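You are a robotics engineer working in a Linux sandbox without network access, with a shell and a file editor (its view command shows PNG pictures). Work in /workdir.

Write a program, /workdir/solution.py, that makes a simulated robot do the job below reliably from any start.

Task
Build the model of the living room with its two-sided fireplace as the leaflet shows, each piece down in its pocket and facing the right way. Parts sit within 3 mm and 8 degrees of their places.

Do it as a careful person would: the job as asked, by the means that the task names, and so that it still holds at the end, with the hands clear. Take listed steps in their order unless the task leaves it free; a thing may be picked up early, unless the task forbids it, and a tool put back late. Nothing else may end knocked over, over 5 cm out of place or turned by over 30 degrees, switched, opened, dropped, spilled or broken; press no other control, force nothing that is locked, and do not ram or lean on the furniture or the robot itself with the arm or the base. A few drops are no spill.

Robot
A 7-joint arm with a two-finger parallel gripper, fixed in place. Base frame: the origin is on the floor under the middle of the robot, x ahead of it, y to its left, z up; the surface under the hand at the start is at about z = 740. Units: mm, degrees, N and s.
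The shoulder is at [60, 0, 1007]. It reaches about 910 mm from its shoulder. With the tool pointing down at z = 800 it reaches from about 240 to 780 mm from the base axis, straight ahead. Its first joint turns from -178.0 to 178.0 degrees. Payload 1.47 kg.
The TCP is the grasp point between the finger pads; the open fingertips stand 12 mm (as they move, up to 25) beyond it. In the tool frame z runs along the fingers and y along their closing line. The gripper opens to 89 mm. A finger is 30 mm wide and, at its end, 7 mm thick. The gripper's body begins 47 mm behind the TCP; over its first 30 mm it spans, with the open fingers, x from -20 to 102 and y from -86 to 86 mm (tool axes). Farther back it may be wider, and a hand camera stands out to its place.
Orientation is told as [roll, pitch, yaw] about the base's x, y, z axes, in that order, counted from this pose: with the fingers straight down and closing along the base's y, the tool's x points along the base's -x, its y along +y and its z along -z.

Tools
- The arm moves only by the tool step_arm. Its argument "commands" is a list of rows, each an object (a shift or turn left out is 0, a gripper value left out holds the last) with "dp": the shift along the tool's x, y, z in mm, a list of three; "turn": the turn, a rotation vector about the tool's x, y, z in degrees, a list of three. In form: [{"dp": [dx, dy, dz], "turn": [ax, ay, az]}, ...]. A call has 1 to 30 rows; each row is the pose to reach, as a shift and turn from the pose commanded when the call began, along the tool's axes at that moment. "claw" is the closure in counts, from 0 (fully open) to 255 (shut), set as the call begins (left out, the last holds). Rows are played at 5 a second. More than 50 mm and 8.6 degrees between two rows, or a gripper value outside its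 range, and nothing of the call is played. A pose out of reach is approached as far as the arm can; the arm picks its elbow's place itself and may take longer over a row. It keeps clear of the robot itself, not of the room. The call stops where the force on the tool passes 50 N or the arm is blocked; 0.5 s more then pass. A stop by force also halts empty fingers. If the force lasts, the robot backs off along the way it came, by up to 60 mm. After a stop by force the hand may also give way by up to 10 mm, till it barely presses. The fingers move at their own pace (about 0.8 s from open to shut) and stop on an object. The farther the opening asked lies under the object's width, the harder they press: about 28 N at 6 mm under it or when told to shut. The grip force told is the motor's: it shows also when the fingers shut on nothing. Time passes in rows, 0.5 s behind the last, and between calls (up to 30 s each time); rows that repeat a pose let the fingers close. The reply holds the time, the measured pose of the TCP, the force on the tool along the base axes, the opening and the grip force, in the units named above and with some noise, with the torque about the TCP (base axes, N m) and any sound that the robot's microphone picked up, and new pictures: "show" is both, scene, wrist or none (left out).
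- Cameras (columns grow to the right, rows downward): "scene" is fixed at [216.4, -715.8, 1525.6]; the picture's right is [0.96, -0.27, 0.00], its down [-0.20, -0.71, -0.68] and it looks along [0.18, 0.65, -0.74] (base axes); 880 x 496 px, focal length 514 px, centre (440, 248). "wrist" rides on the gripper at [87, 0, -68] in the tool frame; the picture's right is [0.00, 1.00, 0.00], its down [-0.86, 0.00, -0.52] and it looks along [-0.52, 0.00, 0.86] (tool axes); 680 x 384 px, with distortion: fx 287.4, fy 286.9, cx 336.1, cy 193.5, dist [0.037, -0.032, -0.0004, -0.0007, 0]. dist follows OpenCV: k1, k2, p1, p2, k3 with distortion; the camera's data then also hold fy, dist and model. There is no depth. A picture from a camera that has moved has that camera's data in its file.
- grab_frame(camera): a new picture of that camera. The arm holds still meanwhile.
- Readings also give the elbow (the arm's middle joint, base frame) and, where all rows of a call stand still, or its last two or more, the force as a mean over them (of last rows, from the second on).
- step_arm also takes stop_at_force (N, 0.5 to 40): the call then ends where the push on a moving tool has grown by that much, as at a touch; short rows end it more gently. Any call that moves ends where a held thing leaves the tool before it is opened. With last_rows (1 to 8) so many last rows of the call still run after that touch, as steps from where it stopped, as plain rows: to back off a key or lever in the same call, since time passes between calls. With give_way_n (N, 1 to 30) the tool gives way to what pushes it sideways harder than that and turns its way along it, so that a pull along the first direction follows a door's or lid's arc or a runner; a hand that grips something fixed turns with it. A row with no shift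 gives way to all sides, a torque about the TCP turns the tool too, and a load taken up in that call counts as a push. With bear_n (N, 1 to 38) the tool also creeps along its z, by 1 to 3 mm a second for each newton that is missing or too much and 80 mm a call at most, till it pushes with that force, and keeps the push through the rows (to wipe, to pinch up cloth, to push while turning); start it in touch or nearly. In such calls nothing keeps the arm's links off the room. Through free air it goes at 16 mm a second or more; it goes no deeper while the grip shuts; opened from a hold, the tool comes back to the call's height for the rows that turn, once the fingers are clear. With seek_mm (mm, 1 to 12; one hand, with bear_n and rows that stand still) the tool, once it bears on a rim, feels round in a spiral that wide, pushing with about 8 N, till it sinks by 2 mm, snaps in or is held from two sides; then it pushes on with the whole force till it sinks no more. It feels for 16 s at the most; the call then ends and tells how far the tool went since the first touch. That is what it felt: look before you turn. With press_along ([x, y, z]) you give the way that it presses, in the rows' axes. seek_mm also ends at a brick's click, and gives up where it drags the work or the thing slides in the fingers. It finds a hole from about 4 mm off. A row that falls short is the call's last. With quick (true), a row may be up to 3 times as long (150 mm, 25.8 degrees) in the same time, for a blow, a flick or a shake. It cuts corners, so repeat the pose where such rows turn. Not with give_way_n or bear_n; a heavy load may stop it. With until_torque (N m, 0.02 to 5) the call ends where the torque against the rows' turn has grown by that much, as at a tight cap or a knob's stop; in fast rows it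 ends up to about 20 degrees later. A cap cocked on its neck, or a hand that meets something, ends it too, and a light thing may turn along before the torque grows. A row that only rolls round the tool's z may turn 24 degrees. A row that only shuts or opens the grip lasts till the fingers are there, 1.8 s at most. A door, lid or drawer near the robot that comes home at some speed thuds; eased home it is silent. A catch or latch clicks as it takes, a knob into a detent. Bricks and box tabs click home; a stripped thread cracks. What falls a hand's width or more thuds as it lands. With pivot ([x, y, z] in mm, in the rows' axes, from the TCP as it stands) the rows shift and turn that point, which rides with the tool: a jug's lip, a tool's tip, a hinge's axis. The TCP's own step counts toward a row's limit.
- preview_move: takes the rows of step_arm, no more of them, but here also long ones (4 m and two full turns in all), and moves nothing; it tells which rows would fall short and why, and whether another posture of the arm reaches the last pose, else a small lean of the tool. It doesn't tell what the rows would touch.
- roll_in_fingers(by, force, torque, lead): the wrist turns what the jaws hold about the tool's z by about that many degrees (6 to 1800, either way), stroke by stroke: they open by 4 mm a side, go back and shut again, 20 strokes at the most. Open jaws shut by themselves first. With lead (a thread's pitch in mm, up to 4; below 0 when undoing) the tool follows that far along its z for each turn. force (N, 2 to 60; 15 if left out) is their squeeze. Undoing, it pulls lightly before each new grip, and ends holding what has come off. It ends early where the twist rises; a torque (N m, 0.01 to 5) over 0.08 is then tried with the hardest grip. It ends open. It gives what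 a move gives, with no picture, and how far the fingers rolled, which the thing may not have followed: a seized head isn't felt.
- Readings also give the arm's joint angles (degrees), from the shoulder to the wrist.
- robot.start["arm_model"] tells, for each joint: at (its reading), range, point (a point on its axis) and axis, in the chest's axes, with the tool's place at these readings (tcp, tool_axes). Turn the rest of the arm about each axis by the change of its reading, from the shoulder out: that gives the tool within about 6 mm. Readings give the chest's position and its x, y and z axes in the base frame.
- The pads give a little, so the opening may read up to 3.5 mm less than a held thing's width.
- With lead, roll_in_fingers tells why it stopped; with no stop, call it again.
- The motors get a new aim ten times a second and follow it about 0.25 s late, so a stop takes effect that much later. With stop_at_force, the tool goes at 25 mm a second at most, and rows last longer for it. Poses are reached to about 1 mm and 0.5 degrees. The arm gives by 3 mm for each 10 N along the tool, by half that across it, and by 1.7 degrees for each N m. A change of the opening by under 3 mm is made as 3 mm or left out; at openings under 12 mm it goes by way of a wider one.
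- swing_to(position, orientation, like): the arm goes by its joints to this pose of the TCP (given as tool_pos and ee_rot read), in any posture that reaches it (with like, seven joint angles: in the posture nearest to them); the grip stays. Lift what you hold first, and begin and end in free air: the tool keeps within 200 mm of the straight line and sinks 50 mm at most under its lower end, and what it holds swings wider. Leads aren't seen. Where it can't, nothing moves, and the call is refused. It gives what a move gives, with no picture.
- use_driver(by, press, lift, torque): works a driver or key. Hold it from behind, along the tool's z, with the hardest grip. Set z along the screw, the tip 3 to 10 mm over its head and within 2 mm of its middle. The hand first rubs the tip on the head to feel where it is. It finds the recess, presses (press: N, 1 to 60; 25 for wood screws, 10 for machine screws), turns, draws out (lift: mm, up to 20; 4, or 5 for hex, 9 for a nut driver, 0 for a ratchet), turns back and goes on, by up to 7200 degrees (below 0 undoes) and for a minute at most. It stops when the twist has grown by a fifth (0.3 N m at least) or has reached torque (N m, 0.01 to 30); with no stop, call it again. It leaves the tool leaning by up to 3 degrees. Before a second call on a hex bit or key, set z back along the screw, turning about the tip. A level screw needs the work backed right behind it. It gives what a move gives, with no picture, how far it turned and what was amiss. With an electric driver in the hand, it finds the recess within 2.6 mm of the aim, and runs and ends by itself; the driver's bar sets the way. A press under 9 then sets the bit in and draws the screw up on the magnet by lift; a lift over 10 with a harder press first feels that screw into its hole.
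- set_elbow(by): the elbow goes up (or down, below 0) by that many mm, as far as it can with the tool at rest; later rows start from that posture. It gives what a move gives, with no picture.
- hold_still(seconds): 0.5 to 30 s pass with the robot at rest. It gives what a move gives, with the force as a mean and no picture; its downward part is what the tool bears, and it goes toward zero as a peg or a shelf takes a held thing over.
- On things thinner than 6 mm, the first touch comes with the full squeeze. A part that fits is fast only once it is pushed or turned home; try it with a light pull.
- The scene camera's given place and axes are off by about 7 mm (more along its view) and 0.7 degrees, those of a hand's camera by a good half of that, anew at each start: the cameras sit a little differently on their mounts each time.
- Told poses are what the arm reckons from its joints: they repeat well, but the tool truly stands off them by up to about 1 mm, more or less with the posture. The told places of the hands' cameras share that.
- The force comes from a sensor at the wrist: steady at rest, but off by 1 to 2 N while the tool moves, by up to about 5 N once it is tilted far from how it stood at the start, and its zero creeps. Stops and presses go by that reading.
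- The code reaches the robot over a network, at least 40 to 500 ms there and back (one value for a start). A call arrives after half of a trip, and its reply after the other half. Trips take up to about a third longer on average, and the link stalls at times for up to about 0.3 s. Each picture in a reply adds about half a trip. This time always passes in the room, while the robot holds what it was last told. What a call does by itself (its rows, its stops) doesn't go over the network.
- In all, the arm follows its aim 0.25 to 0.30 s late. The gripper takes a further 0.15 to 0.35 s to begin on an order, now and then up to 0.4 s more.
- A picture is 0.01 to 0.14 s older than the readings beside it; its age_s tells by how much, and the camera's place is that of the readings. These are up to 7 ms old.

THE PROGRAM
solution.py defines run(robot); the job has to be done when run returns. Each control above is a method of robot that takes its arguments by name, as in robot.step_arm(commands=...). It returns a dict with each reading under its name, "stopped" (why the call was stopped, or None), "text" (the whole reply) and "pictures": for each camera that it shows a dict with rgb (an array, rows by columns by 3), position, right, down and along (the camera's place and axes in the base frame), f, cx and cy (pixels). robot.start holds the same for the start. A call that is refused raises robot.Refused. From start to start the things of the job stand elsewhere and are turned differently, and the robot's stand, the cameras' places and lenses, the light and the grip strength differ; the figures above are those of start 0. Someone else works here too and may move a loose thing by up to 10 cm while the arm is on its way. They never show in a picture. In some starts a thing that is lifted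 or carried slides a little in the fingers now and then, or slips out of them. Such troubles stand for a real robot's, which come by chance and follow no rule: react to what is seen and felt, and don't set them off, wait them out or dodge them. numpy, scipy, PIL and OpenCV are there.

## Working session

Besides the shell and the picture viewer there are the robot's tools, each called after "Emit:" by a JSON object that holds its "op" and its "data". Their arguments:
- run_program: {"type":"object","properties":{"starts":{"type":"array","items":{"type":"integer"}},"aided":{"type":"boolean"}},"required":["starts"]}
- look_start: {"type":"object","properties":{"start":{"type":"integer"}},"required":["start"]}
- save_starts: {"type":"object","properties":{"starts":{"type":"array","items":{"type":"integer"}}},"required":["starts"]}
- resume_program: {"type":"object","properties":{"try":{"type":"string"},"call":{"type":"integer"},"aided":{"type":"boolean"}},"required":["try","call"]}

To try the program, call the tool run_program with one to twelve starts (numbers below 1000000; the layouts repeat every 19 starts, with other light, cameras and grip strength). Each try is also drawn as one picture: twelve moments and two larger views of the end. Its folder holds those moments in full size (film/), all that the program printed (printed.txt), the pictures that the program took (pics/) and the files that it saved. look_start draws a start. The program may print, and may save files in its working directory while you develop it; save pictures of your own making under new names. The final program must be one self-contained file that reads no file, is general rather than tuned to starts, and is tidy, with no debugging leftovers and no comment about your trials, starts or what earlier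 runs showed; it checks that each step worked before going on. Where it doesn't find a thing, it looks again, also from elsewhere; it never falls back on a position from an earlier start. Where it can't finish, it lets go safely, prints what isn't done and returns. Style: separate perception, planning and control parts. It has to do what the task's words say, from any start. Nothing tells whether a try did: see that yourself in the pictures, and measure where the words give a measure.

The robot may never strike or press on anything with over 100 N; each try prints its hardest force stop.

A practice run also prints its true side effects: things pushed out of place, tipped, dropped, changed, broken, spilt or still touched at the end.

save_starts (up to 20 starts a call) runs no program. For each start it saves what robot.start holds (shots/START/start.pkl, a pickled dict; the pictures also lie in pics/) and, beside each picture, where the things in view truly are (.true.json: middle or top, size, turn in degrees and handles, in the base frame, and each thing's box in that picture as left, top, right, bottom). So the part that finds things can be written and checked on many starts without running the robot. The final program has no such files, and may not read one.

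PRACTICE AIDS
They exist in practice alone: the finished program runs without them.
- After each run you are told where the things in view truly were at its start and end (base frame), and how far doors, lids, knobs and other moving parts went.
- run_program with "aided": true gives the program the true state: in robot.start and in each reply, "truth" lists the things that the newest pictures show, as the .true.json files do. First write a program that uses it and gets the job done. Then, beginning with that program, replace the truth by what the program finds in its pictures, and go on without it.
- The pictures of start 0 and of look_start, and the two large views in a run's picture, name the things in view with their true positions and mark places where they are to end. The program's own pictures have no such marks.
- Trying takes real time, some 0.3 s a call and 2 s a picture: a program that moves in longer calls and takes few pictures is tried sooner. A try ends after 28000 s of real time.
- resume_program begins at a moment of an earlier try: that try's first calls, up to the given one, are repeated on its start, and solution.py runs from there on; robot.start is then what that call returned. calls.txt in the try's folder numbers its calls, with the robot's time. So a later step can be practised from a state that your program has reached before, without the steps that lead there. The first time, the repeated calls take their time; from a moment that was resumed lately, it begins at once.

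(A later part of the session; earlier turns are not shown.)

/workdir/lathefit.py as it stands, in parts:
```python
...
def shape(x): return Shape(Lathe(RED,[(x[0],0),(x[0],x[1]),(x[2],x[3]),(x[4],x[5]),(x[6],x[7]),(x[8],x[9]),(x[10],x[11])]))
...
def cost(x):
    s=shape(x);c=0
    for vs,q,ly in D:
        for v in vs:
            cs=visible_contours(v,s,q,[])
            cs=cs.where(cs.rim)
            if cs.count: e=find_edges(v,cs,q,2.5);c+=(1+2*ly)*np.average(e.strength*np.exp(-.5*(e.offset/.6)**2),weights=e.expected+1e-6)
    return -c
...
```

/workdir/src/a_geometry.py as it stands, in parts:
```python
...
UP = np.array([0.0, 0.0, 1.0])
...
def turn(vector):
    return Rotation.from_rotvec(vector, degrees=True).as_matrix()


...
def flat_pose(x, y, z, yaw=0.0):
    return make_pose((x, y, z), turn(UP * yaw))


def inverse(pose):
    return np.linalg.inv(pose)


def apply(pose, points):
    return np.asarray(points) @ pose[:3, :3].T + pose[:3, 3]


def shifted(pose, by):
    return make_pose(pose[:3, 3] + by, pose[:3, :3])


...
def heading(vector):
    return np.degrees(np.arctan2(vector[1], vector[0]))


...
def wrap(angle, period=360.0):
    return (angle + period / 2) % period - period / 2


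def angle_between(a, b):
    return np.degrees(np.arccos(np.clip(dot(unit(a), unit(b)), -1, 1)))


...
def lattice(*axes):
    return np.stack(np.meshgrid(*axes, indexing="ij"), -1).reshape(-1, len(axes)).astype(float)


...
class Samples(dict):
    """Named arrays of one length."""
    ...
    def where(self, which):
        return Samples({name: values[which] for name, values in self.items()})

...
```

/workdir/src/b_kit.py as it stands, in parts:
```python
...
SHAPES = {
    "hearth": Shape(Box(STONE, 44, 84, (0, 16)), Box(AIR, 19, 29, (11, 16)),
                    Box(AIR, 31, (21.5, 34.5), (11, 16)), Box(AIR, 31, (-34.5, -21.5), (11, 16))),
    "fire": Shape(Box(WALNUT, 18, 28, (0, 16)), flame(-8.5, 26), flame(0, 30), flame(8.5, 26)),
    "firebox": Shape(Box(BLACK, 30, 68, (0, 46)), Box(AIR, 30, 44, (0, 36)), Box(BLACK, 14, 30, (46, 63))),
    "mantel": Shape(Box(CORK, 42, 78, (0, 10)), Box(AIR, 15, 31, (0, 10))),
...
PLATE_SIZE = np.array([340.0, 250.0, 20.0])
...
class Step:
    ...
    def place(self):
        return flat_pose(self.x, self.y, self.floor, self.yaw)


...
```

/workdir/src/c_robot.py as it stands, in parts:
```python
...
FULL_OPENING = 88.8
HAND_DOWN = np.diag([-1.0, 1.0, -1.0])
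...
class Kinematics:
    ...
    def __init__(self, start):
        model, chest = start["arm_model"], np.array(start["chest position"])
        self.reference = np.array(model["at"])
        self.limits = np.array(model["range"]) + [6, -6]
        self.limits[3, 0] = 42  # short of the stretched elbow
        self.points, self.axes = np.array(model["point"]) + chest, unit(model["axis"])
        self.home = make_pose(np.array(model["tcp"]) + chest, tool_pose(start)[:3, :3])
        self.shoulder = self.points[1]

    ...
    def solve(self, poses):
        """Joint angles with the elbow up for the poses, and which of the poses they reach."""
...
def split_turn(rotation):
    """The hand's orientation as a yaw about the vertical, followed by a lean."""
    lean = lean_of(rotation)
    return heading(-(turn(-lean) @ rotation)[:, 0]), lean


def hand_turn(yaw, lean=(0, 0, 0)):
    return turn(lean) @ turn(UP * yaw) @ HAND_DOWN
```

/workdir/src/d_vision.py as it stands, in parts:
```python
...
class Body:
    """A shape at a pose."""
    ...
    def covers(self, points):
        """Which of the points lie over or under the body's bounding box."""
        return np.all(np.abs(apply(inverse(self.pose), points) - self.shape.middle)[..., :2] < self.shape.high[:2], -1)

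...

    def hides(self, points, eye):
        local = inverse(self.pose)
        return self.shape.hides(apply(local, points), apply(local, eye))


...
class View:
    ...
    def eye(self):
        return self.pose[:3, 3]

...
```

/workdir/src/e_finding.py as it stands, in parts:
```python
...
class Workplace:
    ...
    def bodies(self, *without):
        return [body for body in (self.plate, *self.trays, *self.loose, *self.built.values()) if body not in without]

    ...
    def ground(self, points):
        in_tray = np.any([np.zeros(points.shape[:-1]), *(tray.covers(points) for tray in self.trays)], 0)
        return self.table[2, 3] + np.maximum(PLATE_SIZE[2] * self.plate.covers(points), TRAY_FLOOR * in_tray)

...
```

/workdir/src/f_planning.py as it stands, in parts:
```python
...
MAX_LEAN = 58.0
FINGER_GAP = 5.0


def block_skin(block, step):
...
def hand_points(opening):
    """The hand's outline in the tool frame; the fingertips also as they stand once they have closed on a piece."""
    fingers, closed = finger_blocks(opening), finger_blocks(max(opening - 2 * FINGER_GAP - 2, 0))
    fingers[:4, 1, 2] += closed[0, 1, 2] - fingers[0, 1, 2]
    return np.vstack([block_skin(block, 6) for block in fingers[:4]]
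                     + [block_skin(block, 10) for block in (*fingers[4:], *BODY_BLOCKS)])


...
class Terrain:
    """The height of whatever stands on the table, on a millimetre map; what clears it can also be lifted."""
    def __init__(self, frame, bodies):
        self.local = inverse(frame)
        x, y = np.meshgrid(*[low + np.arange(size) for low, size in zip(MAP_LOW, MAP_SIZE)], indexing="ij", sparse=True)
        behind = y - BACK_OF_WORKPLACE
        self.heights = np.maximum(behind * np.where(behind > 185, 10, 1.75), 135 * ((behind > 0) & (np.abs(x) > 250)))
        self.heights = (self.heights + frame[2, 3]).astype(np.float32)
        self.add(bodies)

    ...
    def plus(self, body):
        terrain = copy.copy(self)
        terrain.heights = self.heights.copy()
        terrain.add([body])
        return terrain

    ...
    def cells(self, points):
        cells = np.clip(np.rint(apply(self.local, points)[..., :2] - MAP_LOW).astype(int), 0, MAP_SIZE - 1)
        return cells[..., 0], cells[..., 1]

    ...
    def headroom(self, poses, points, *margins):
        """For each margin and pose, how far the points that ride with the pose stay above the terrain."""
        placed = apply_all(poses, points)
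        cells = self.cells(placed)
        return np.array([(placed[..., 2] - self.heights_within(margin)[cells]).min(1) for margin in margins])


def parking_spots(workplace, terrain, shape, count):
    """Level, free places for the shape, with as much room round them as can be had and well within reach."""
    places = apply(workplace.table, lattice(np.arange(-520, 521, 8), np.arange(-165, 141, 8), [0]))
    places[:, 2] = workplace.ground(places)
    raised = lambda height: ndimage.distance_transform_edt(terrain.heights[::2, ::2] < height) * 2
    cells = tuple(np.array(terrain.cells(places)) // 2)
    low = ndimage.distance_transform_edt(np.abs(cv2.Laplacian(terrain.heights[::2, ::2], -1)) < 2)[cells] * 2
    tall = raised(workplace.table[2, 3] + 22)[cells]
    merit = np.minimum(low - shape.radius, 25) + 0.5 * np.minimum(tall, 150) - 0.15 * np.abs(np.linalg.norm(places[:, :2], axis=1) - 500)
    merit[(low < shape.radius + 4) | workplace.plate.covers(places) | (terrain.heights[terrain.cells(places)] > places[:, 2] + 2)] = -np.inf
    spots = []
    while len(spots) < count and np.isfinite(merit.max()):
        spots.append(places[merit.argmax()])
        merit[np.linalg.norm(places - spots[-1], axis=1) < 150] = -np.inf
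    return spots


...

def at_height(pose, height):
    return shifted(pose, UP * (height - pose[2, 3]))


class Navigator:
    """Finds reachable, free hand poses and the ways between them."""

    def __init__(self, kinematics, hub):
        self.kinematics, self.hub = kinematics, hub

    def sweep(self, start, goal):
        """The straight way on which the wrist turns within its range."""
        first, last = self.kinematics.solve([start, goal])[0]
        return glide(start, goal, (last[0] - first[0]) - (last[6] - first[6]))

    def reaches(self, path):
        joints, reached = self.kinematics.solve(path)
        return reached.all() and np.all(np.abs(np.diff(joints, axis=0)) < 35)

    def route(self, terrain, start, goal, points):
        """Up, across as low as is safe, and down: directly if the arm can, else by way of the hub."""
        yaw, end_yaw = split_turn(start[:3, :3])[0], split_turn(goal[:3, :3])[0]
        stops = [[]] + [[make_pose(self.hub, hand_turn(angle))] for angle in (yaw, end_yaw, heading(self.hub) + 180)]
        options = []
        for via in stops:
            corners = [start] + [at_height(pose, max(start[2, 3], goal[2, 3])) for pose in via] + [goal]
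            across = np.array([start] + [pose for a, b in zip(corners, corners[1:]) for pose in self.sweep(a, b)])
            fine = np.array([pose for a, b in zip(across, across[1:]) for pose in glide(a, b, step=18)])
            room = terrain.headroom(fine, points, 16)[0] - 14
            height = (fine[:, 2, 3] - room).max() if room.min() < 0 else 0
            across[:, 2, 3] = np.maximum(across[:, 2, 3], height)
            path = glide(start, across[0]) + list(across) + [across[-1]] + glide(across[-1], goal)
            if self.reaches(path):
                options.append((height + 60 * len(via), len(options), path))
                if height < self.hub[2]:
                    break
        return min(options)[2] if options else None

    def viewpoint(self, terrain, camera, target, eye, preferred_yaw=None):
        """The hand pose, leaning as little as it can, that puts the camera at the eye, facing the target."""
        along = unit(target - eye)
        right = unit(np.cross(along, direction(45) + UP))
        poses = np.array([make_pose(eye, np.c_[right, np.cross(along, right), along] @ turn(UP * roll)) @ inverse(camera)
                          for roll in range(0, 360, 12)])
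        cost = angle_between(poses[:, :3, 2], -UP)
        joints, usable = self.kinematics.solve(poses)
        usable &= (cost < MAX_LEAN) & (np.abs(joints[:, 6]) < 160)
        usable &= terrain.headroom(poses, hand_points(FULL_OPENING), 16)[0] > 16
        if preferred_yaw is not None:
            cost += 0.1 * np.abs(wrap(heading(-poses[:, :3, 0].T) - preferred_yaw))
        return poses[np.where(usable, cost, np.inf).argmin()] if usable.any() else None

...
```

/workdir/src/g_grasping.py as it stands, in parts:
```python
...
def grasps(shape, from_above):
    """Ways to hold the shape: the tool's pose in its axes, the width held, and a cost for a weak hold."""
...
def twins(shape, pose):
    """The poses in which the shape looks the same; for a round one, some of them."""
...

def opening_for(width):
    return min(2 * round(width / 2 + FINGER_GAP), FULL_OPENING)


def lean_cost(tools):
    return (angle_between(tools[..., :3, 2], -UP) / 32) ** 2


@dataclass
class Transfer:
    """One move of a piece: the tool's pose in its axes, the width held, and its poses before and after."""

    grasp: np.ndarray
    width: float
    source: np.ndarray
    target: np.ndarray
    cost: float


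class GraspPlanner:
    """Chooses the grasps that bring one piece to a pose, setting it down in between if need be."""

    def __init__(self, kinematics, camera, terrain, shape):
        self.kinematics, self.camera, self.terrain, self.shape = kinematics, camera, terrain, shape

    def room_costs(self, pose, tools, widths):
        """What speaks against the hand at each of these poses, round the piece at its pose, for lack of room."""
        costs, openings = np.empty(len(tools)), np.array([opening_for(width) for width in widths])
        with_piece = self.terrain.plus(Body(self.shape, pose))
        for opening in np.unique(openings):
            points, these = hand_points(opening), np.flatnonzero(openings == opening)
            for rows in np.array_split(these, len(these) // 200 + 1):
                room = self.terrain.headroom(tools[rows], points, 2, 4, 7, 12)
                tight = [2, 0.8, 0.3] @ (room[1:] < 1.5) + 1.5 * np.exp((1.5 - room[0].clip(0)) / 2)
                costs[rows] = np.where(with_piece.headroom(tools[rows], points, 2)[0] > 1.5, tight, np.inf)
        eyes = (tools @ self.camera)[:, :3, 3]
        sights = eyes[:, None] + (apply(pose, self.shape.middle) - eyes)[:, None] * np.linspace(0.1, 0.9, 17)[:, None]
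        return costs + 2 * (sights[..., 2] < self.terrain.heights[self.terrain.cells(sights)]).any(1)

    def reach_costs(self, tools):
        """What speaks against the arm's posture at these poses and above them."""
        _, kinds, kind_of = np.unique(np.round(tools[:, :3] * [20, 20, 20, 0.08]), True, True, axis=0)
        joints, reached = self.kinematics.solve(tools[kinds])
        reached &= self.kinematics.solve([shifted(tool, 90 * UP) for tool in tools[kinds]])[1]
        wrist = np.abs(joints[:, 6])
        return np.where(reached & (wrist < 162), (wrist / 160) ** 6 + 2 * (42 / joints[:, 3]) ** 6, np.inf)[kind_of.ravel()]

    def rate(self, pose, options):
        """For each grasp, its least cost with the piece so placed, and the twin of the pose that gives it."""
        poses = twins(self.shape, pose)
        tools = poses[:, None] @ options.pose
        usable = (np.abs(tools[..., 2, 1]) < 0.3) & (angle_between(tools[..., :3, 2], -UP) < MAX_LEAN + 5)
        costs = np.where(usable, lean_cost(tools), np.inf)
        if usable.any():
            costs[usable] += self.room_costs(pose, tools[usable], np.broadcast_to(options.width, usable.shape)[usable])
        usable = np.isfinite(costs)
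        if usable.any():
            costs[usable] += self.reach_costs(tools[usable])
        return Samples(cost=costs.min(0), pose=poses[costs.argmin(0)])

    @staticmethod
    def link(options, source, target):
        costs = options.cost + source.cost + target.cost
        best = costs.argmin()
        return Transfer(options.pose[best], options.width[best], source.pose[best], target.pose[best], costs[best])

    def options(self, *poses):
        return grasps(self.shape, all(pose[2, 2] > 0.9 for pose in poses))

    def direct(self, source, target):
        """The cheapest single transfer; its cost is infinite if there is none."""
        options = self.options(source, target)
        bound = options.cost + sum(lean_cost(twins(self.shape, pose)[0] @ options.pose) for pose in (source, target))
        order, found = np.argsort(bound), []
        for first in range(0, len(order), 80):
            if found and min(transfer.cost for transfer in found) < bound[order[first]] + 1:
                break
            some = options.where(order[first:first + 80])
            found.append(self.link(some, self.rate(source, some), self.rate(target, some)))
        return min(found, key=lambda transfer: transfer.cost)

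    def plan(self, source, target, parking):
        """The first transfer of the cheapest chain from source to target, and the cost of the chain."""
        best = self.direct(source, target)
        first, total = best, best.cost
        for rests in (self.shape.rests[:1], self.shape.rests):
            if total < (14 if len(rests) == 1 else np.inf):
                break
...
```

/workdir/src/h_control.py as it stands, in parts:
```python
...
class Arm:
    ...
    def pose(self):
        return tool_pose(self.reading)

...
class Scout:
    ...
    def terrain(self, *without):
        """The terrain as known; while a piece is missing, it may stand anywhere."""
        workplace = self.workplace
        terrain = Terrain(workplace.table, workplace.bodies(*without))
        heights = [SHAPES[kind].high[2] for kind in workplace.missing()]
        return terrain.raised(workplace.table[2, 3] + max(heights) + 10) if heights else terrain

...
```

View /workdir/v/top.png

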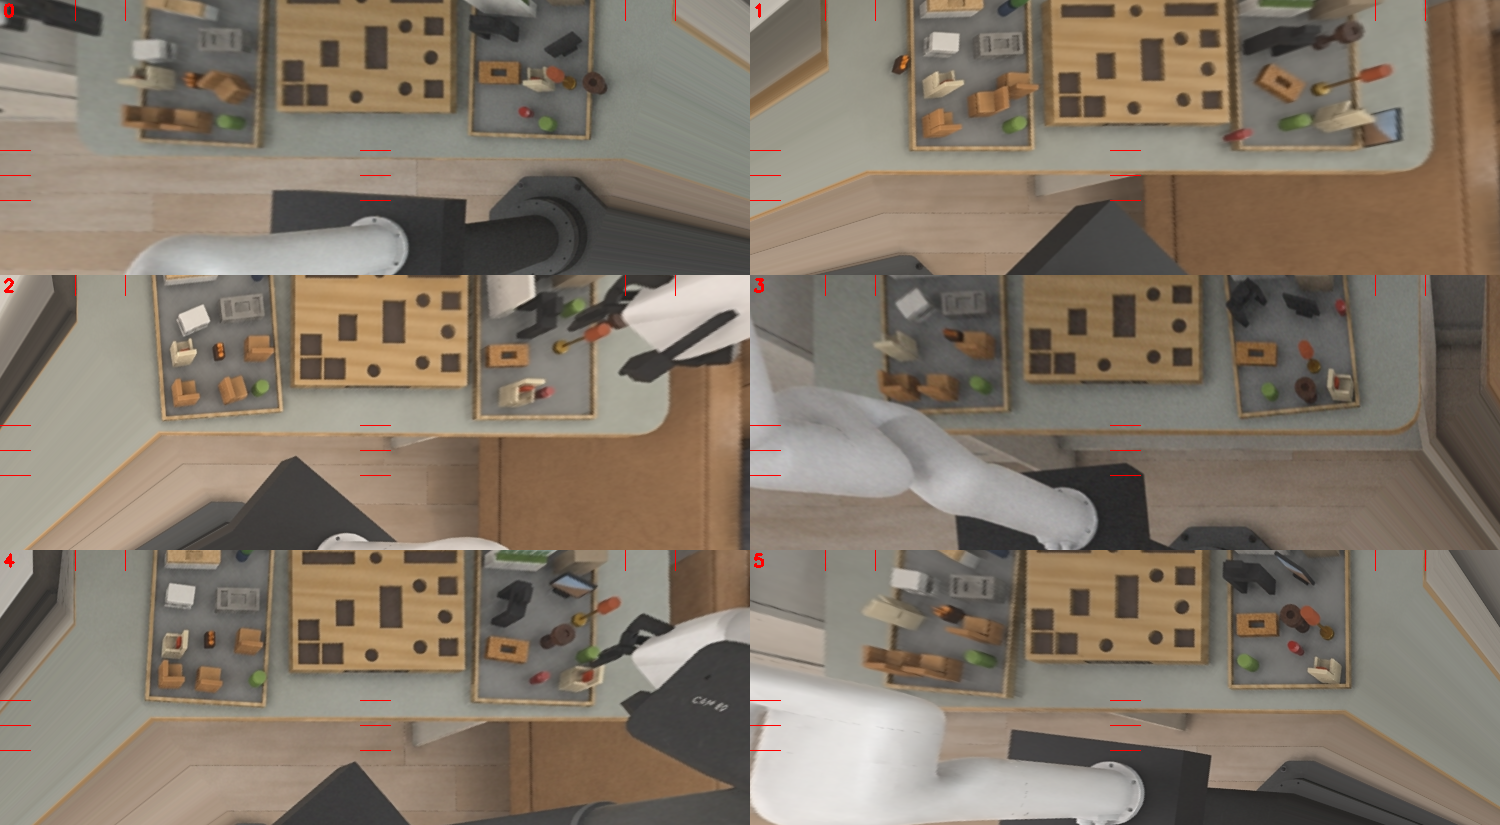

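```bash
cd /workdir && cp -r src src_v1 && python3 - <<'E'
import re
def sub(f,a,b,n=1):
    s=open(f).read();assert s.count(a)>=1,(f,a);open(f,'w').write(s.replace(a,b,n))
def between(f,a,b,new):
    s=open(f).read();i=s.index(a);j=s.index(b,i) if b else len(s);open(f,'w').write(s[:i]+new+s[j:])
sub('src/c_robot.py','self.limits[3, 0] = 42  # short','self.limits[3, 0] = 30  # short')
sub('src/c_robot.py','''    return turn(lean) @ turn(UP * yaw) @ HAND_DOWN''','''    return turn(lean) @ turn(np.multiply.outer(yaw, UP)) @ HAND_DOWN''')
F='src/f_planning.py'
sub(F,'''        self.heights = np.maximum(behind * np.where(behind > 185, 10, 1.75), 135 * ((behind > 0) & (np.abs(x) > 250)))
        self.heights = (self.heights + frame[2, 3]).astype(np.float32)
''','''        leaflet, heaps = behind * np.where(behind > 185, 10, 1.75), np.clip(3 * behind, 0, 130) * (np.abs(x) > 250)
        self.heights = (np.maximum(leaflet, heaps) + frame[2, 3]).astype(np.float32)
''')
between(F,'def parking_spots','def at_height','''    def room_round(self, places, free):
        """How far each place is from the nearest cell of the map that is not free."""
        return ndimage.distance_transform_edt(free[::2, ::2])[tuple(np.array(self.cells(places)) // 2)] * 2


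def parking_spots(workplace, terrain, shape, count):
    """Level, free places for the shape, with as much room round them as can be had and well within reach."""
    places = apply(workplace.table, lattice(np.arange(-520, 521, 8), np.arange(-165, 141, 8), [0]))
    places[:, 2] = workplace.ground(places)
    level = terrain.room_round(places, cv2.morphologyEx(terrain.heights, cv2.MORPH_GRADIENT, np.ones((3, 3))) < 2)
    open_round = terrain.room_round(places, terrain.heights < workplace.table[2, 3] + PLATE_SIZE[2] + 2)
    merit = (np.minimum(level - shape.radius, 25) + 0.5 * np.minimum(open_round, 150)
             - 0.15 * np.abs(np.linalg.norm(places[:, :2], axis=1) - 500))
    taken = workplace.plate.covers(places) | (terrain.heights[terrain.cells(places)] > places[:, 2] + 2)
    merit[taken | (level < np.linalg.norm(shape.high[:2]) + 6)] = -np.inf
    spots = []
    while len(spots) < count and np.isfinite(merit.max()):
        spots.append(places[merit.argmax()])
        merit[np.linalg.norm(places - spots[-1], axis=1) < 150] = -np.inf
    return spots


def glide(start, goal, step=40.0, about=0.0, via=()):
    """Poses on the straight way to the goal, short enough for rows; the hand yaws by roughly the given angle."""
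    (yaw, lean), (end_yaw, end_lean) = split_turn(start[:3, :3]), split_turn(goal[:3, :3])
    spin, corners = about + wrap(end_yaw - yaw - about), np.array([start[:3, 3], *via, goal[:3, 3]])
    marks = np.r_[0, np.cumsum(np.linalg.norm(np.diff(corners, axis=0), axis=1) + 1e-6)]
    count = int(max(marks[-1] / step, (abs(spin) + 1.1 * np.linalg.norm(end_lean - lean)) / 7.8)) + 1
    shares, poses = np.arange(1, count + 1) / count, np.tile(np.eye(4), (count, 1, 1))
    poses[:, :3, :3] = hand_turn(yaw + shares * spin, lean + shares[:, None] * (end_lean - lean))
    poses[:, :3, 3] = np.transpose([np.interp(shares * marks[-1], marks, values) for values in corners.T])
    return list(poses)


''')
between(F,'class Navigator','    def viewpoint','''class Navigator:
    """Finds reachable, free hand poses and the ways between them."""

    def __init__(self, kinematics, table):
        self.kinematics, self.table = kinematics, table
        self.waypoints = apply(table, lattice(np.arange(-420, 421, 70), np.arange(-125, 116, 60), [0]))

    def reaches(self, path):
        joints, reached = self.kinematics.solve(path)
        return reached.all() and np.all(np.abs(np.diff(joints, axis=0)) < 35)

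    def route(self, terrain, start, goal, points, stride):
        """The lowest and shortest way that the arm can take, straight or by a waypoint; None if there is none."""
        first, last = self.kinematics.solve([start, goal])[0]
        spin = (last[0] - first[0]) - (last[6] - first[6])
        ends, options = np.array([start[:3, 3], goal[:3, 3]]), []
        waypoints = self.waypoints * [1, 1, 0] + UP * ends[:, 2].mean()
        detours = np.linalg.norm(waypoints[:, None] - ends, axis=2).sum(1) - np.linalg.norm(ends[1] - ends[0])
        for via in [[]] + [[waypoint] for waypoint in waypoints[np.argsort(detours)[:36]]]:
            way = np.array([start] + glide(start, goal, stride, spin, via))
            needed = way[:, 2, 3] + np.maximum(CLEARANCE - terrain.headroom(way, points, MARGIN)[0], 0)
            needed = np.where(needed > way[:, 2, 3], needed, 0)
            needed = np.maximum(ndimage.maximum_filter1d(needed, 3), way[:, 2, 3])
            way[:, 2, 3] = np.minimum(np.maximum.accumulate(needed), np.maximum.accumulate(needed[::-1])[::-1])
            length = np.linalg.norm(np.diff(way[:, :2, 3], axis=0), axis=1).sum()
            options.append(((length + 150) * np.mean((way[:, 2, 3] - self.table[2, 3]) ** 2), way))
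        for _, way in sorted(options, key=lambda option: option[0]):
            path = [pose for a, b in itertools.pairwise([start, *way, goal]) for pose in glide(a, b, 1.3 * stride)]
            if self.reaches(path):
                return path
        return None

''')
sub(F,"usable &= (cost < MAX_LEAN) & (np.abs(joints[:, 6]) < 160)","usable &= (cost < MAX_LEAN) & (np.abs(joints[:, 6]) < 160) & (joints[:, 3] > 45)")
sub(F,"usable &= terrain.headroom(poses, hand_points(FULL_OPENING), 16)[0] > 16","usable &= terrain.headroom(poses, hand_points(FULL_OPENING), MARGIN)[0] > CLEARANCE")
sub(F,"FINGER_GAP = 5.0\n","FINGER_GAP = 5.0\nMARGIN, CLEARANCE = 16, 13.0  # kept beside and above things on the way\n")
G='src/g_grasping.py'
between(G,'@dataclass\nclass Transfer','    def room_costs','''@dataclass
class Transfer:
    """One move of a piece: the tool's pose in its axes, the width held, and its poses before and after."""

    piece: Body
    grasp: np.ndarray
    width: float
    source: np.ndarray
    target: np.ndarray
    cost: float
    remainder: float = 0.0  # the cost of the moves that have to follow
    step: Step = None  # the step that it completes, if any

    @property
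    def total(self):
        return self.cost + self.remainder


def cheapest(transfers):
    return min((t for t in transfers if np.isfinite(t.total)), key=lambda transfer: transfer.total, default=None)


class GraspPlanner:
    """Chooses the grasps that bring one piece to a pose, setting it down in between if need be."""

    def __init__(self, kinematics, camera, workplace, piece, shunned):
        self.kinematics, self.camera, self.workplace, self.shunned = kinematics, camera, workplace, shunned
        self.piece, self.shape = piece, piece.shape
        self.terrain = Terrain(workplace.table, workplace.bodies(piece))

''')
sub(G,"shifted(tool, 90 * UP)","shifted(tool, 70 * UP)")
between(G,'    def rate(',None,'''    def rate(self, pose, options):
        """For each grasp, its least cost with the piece so placed, and the twin of the pose that gives it."""
        poses = twins(self.shape, pose)
        tools = poses[:, None] @ options.pose
        usable = (np.abs(tools[..., 2, 1]) < 0.65) & (angle_between(tools[..., :3, 2], -UP) < MAX_LEAN + 5)
        costs = np.where(usable, lean_cost(tools) + 8 * tools[..., 2, 1] ** 2, np.inf)
        for failed in self.shunned:
            costs += 3 * (np.linalg.norm((tools - failed)[..., :3, :] * [1, 1, 1, 0.03], axis=(-2, -1)) < 0.6)
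        if usable.any():
            costs[usable] += self.room_costs(pose, tools[usable], np.broadcast_to(options.width, usable.shape)[usable])
        usable = np.isfinite(costs)
        if usable.any():
            costs[usable] += self.reach_costs(tools[usable])
        return Samples(cost=costs.min(0), pose=poses[costs.argmin(0)])

    def link(self, options, source, target, remainder=0.0):
        costs = options.cost + source.cost + target.cost
        best = costs.argmin()
        return Transfer(self.piece, options.pose[best], options.width[best], source.pose[best], target.pose[best], costs[best], remainder)

    def direct(self, target):
        """The cheapest single transfer of the upright piece, or None."""
        source, options = self.piece.pose, grasps(self.shape, True)
        bound = options.cost + sum(lean_cost(twins(self.shape, pose)[0] @ options.pose) for pose in (source, target))
        order, best = np.argsort(bound), None
        for first in range(0, len(order), 80):
            if best and best.cost < bound[order[first]] + 1:
                break
            some = options.where(order[first:first + 80])
            best = cheapest([self.link(some, self.rate(source, some), self.rate(target, some)), *filter(None, [best])])
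        return best

    def stops(self, rests):
        """Poses in which the piece may be set down on the way."""
        spots = parking_spots(self.workplace, self.terrain, self.shape, 2)
        return [flat_pose(*spot, yaw + heading(spot) + 45 * count) @ rest for rest in rests for count, spot in enumerate(spots)
                for yaw in (range(0, 360, 90) if self.shape.folds or not upright(rest) else [0])]

    def indirect(self, target, rests):
        """The first transfer of the cheapest chain by way of such rests; the last starts from an upright one."""
        stops = self.stops(rests)
        options = grasps(self.shape, all(upright(pose) for pose in (self.piece.pose, *rests)))
        options = options.where(options.cost < options.cost.min() + 6)
        start, goal, *rated = [self.rate(pose, options) for pose in (self.piece.pose, target, *stops)]
        onward = np.array([self.link(options, stop, goal).cost + 3 if upright(pose) else np.inf for pose, stop in zip(stops, rated)])
        hops = np.array([[(options.cost + a.cost + b.cost).min() + 3 for b in rated] for a in rated])
        for _ in range(2 * bool(stops)):
            onward = np.minimum(onward, (hops + onward).min(1))
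        return cheapest(self.link(options, start, stop, remainder) for stop, remainder in zip(rated, onward))

    def toward(self, step):
        """The next transfer on the piece's way to the step's place, or None."""
        target = self.workplace.place(step)
        best = self.direct(target) if self.workplace.stands_flat(self.piece) else None
        if best:
            best.step = step
        for rests, enough in ((self.shape.rests[:1], 14), (self.shape.rests, 30)):
            if not best or best.total > enough:
                best = cheapest(filter(None, [best, self.indirect(target, rests)]))
        return best

    def aside(self):
        """A transfer to a free spot at some distance, or None."""
        self.terrain = self.terrain.plus(self.piece)
        stops = self.stops(self.shape.rests[:1] if upright(self.piece.pose) else self.shape.rests)
        self.terrain = Terrain(self.workplace.table, self.workplace.bodies(self.piece))
        options = grasps(self.shape, upright(self.piece.pose))
        start = self.rate(self.piece.pose, options)
        return cheapest(self.link(options, start, self.rate(stop, options), 4 * (not upright(stop))) for stop in stops)


def next_transfer(kinematics, camera, workplace, step, shunned):
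    """What to move next for the step: its own piece or, if that can't be done, a piece that is in the way."""

    def planner(piece):
        return GraspPlanner(kinematics, camera, workplace, piece, shunned)

    placed = Body(SHAPES[step.kind], workplace.place(step))
    intruders = [piece for piece in workplace.loose if piece.stands_over(placed)]
    candidates = [piece for piece in intruders + workplace.loose if piece.kind == step.kind and set(intruders) <= {piece}]
    best = cheapest(filter(None, (planner(piece).toward(step) for piece in set(candidates))))
    if best:
        return best
    crowded = np.array([body.middle for body in (placed, *candidates)])
    distances = {piece: np.linalg.norm(crowded - piece.middle, axis=1).min() for piece in workplace.loose if piece not in candidates}
    neighbours = [piece for piece in sorted(distances, key=distances.get) if distances[piece] < 130]
    return next(filter(None, (planner(piece).aside() for piece in intruders + neighbours)), None)
''')
sub(G,"def opening_for","def upright(pose):\n    return pose[2, 2] > 0.9\n\n\ndef opening_for")
sub('src/d_vision.py','''    def hides(self, points, eye):
        local = inverse(self.pose)
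        return self.shape.hides(apply(local, points), apply(local, eye))
''','''    def stands_over(self, other):
        return bool(other.covers(self.points).any())

    def hides(self, points, eye):
        local = inverse(self.pose)
        return self.shape.hides(apply(local, points), apply(local, eye))
''')
E
grep -n "covers" src/*.py
```

```text
src/d_vision.py:22:    def covers(self, points):
src/d_vision.py:33:        return bool(other.covers(self.points).any())
src/e_finding.py:220:        in_tray = np.any([np.zeros(points.shape[:-1]), *(tray.covers(points) for tray in self.trays)], 0)
src/e_finding.py:221:        return self.table[2, 3] + np.maximum(PLATE_SIZE[2] * self.plate.covers(points), TRAY_FLOOR * in_tray)
src/f_planning.py:90:    taken = workplace.plate.covers(places) | (terrain.heights[terrain.cells(places)] > places[:, 2] + 2)
```

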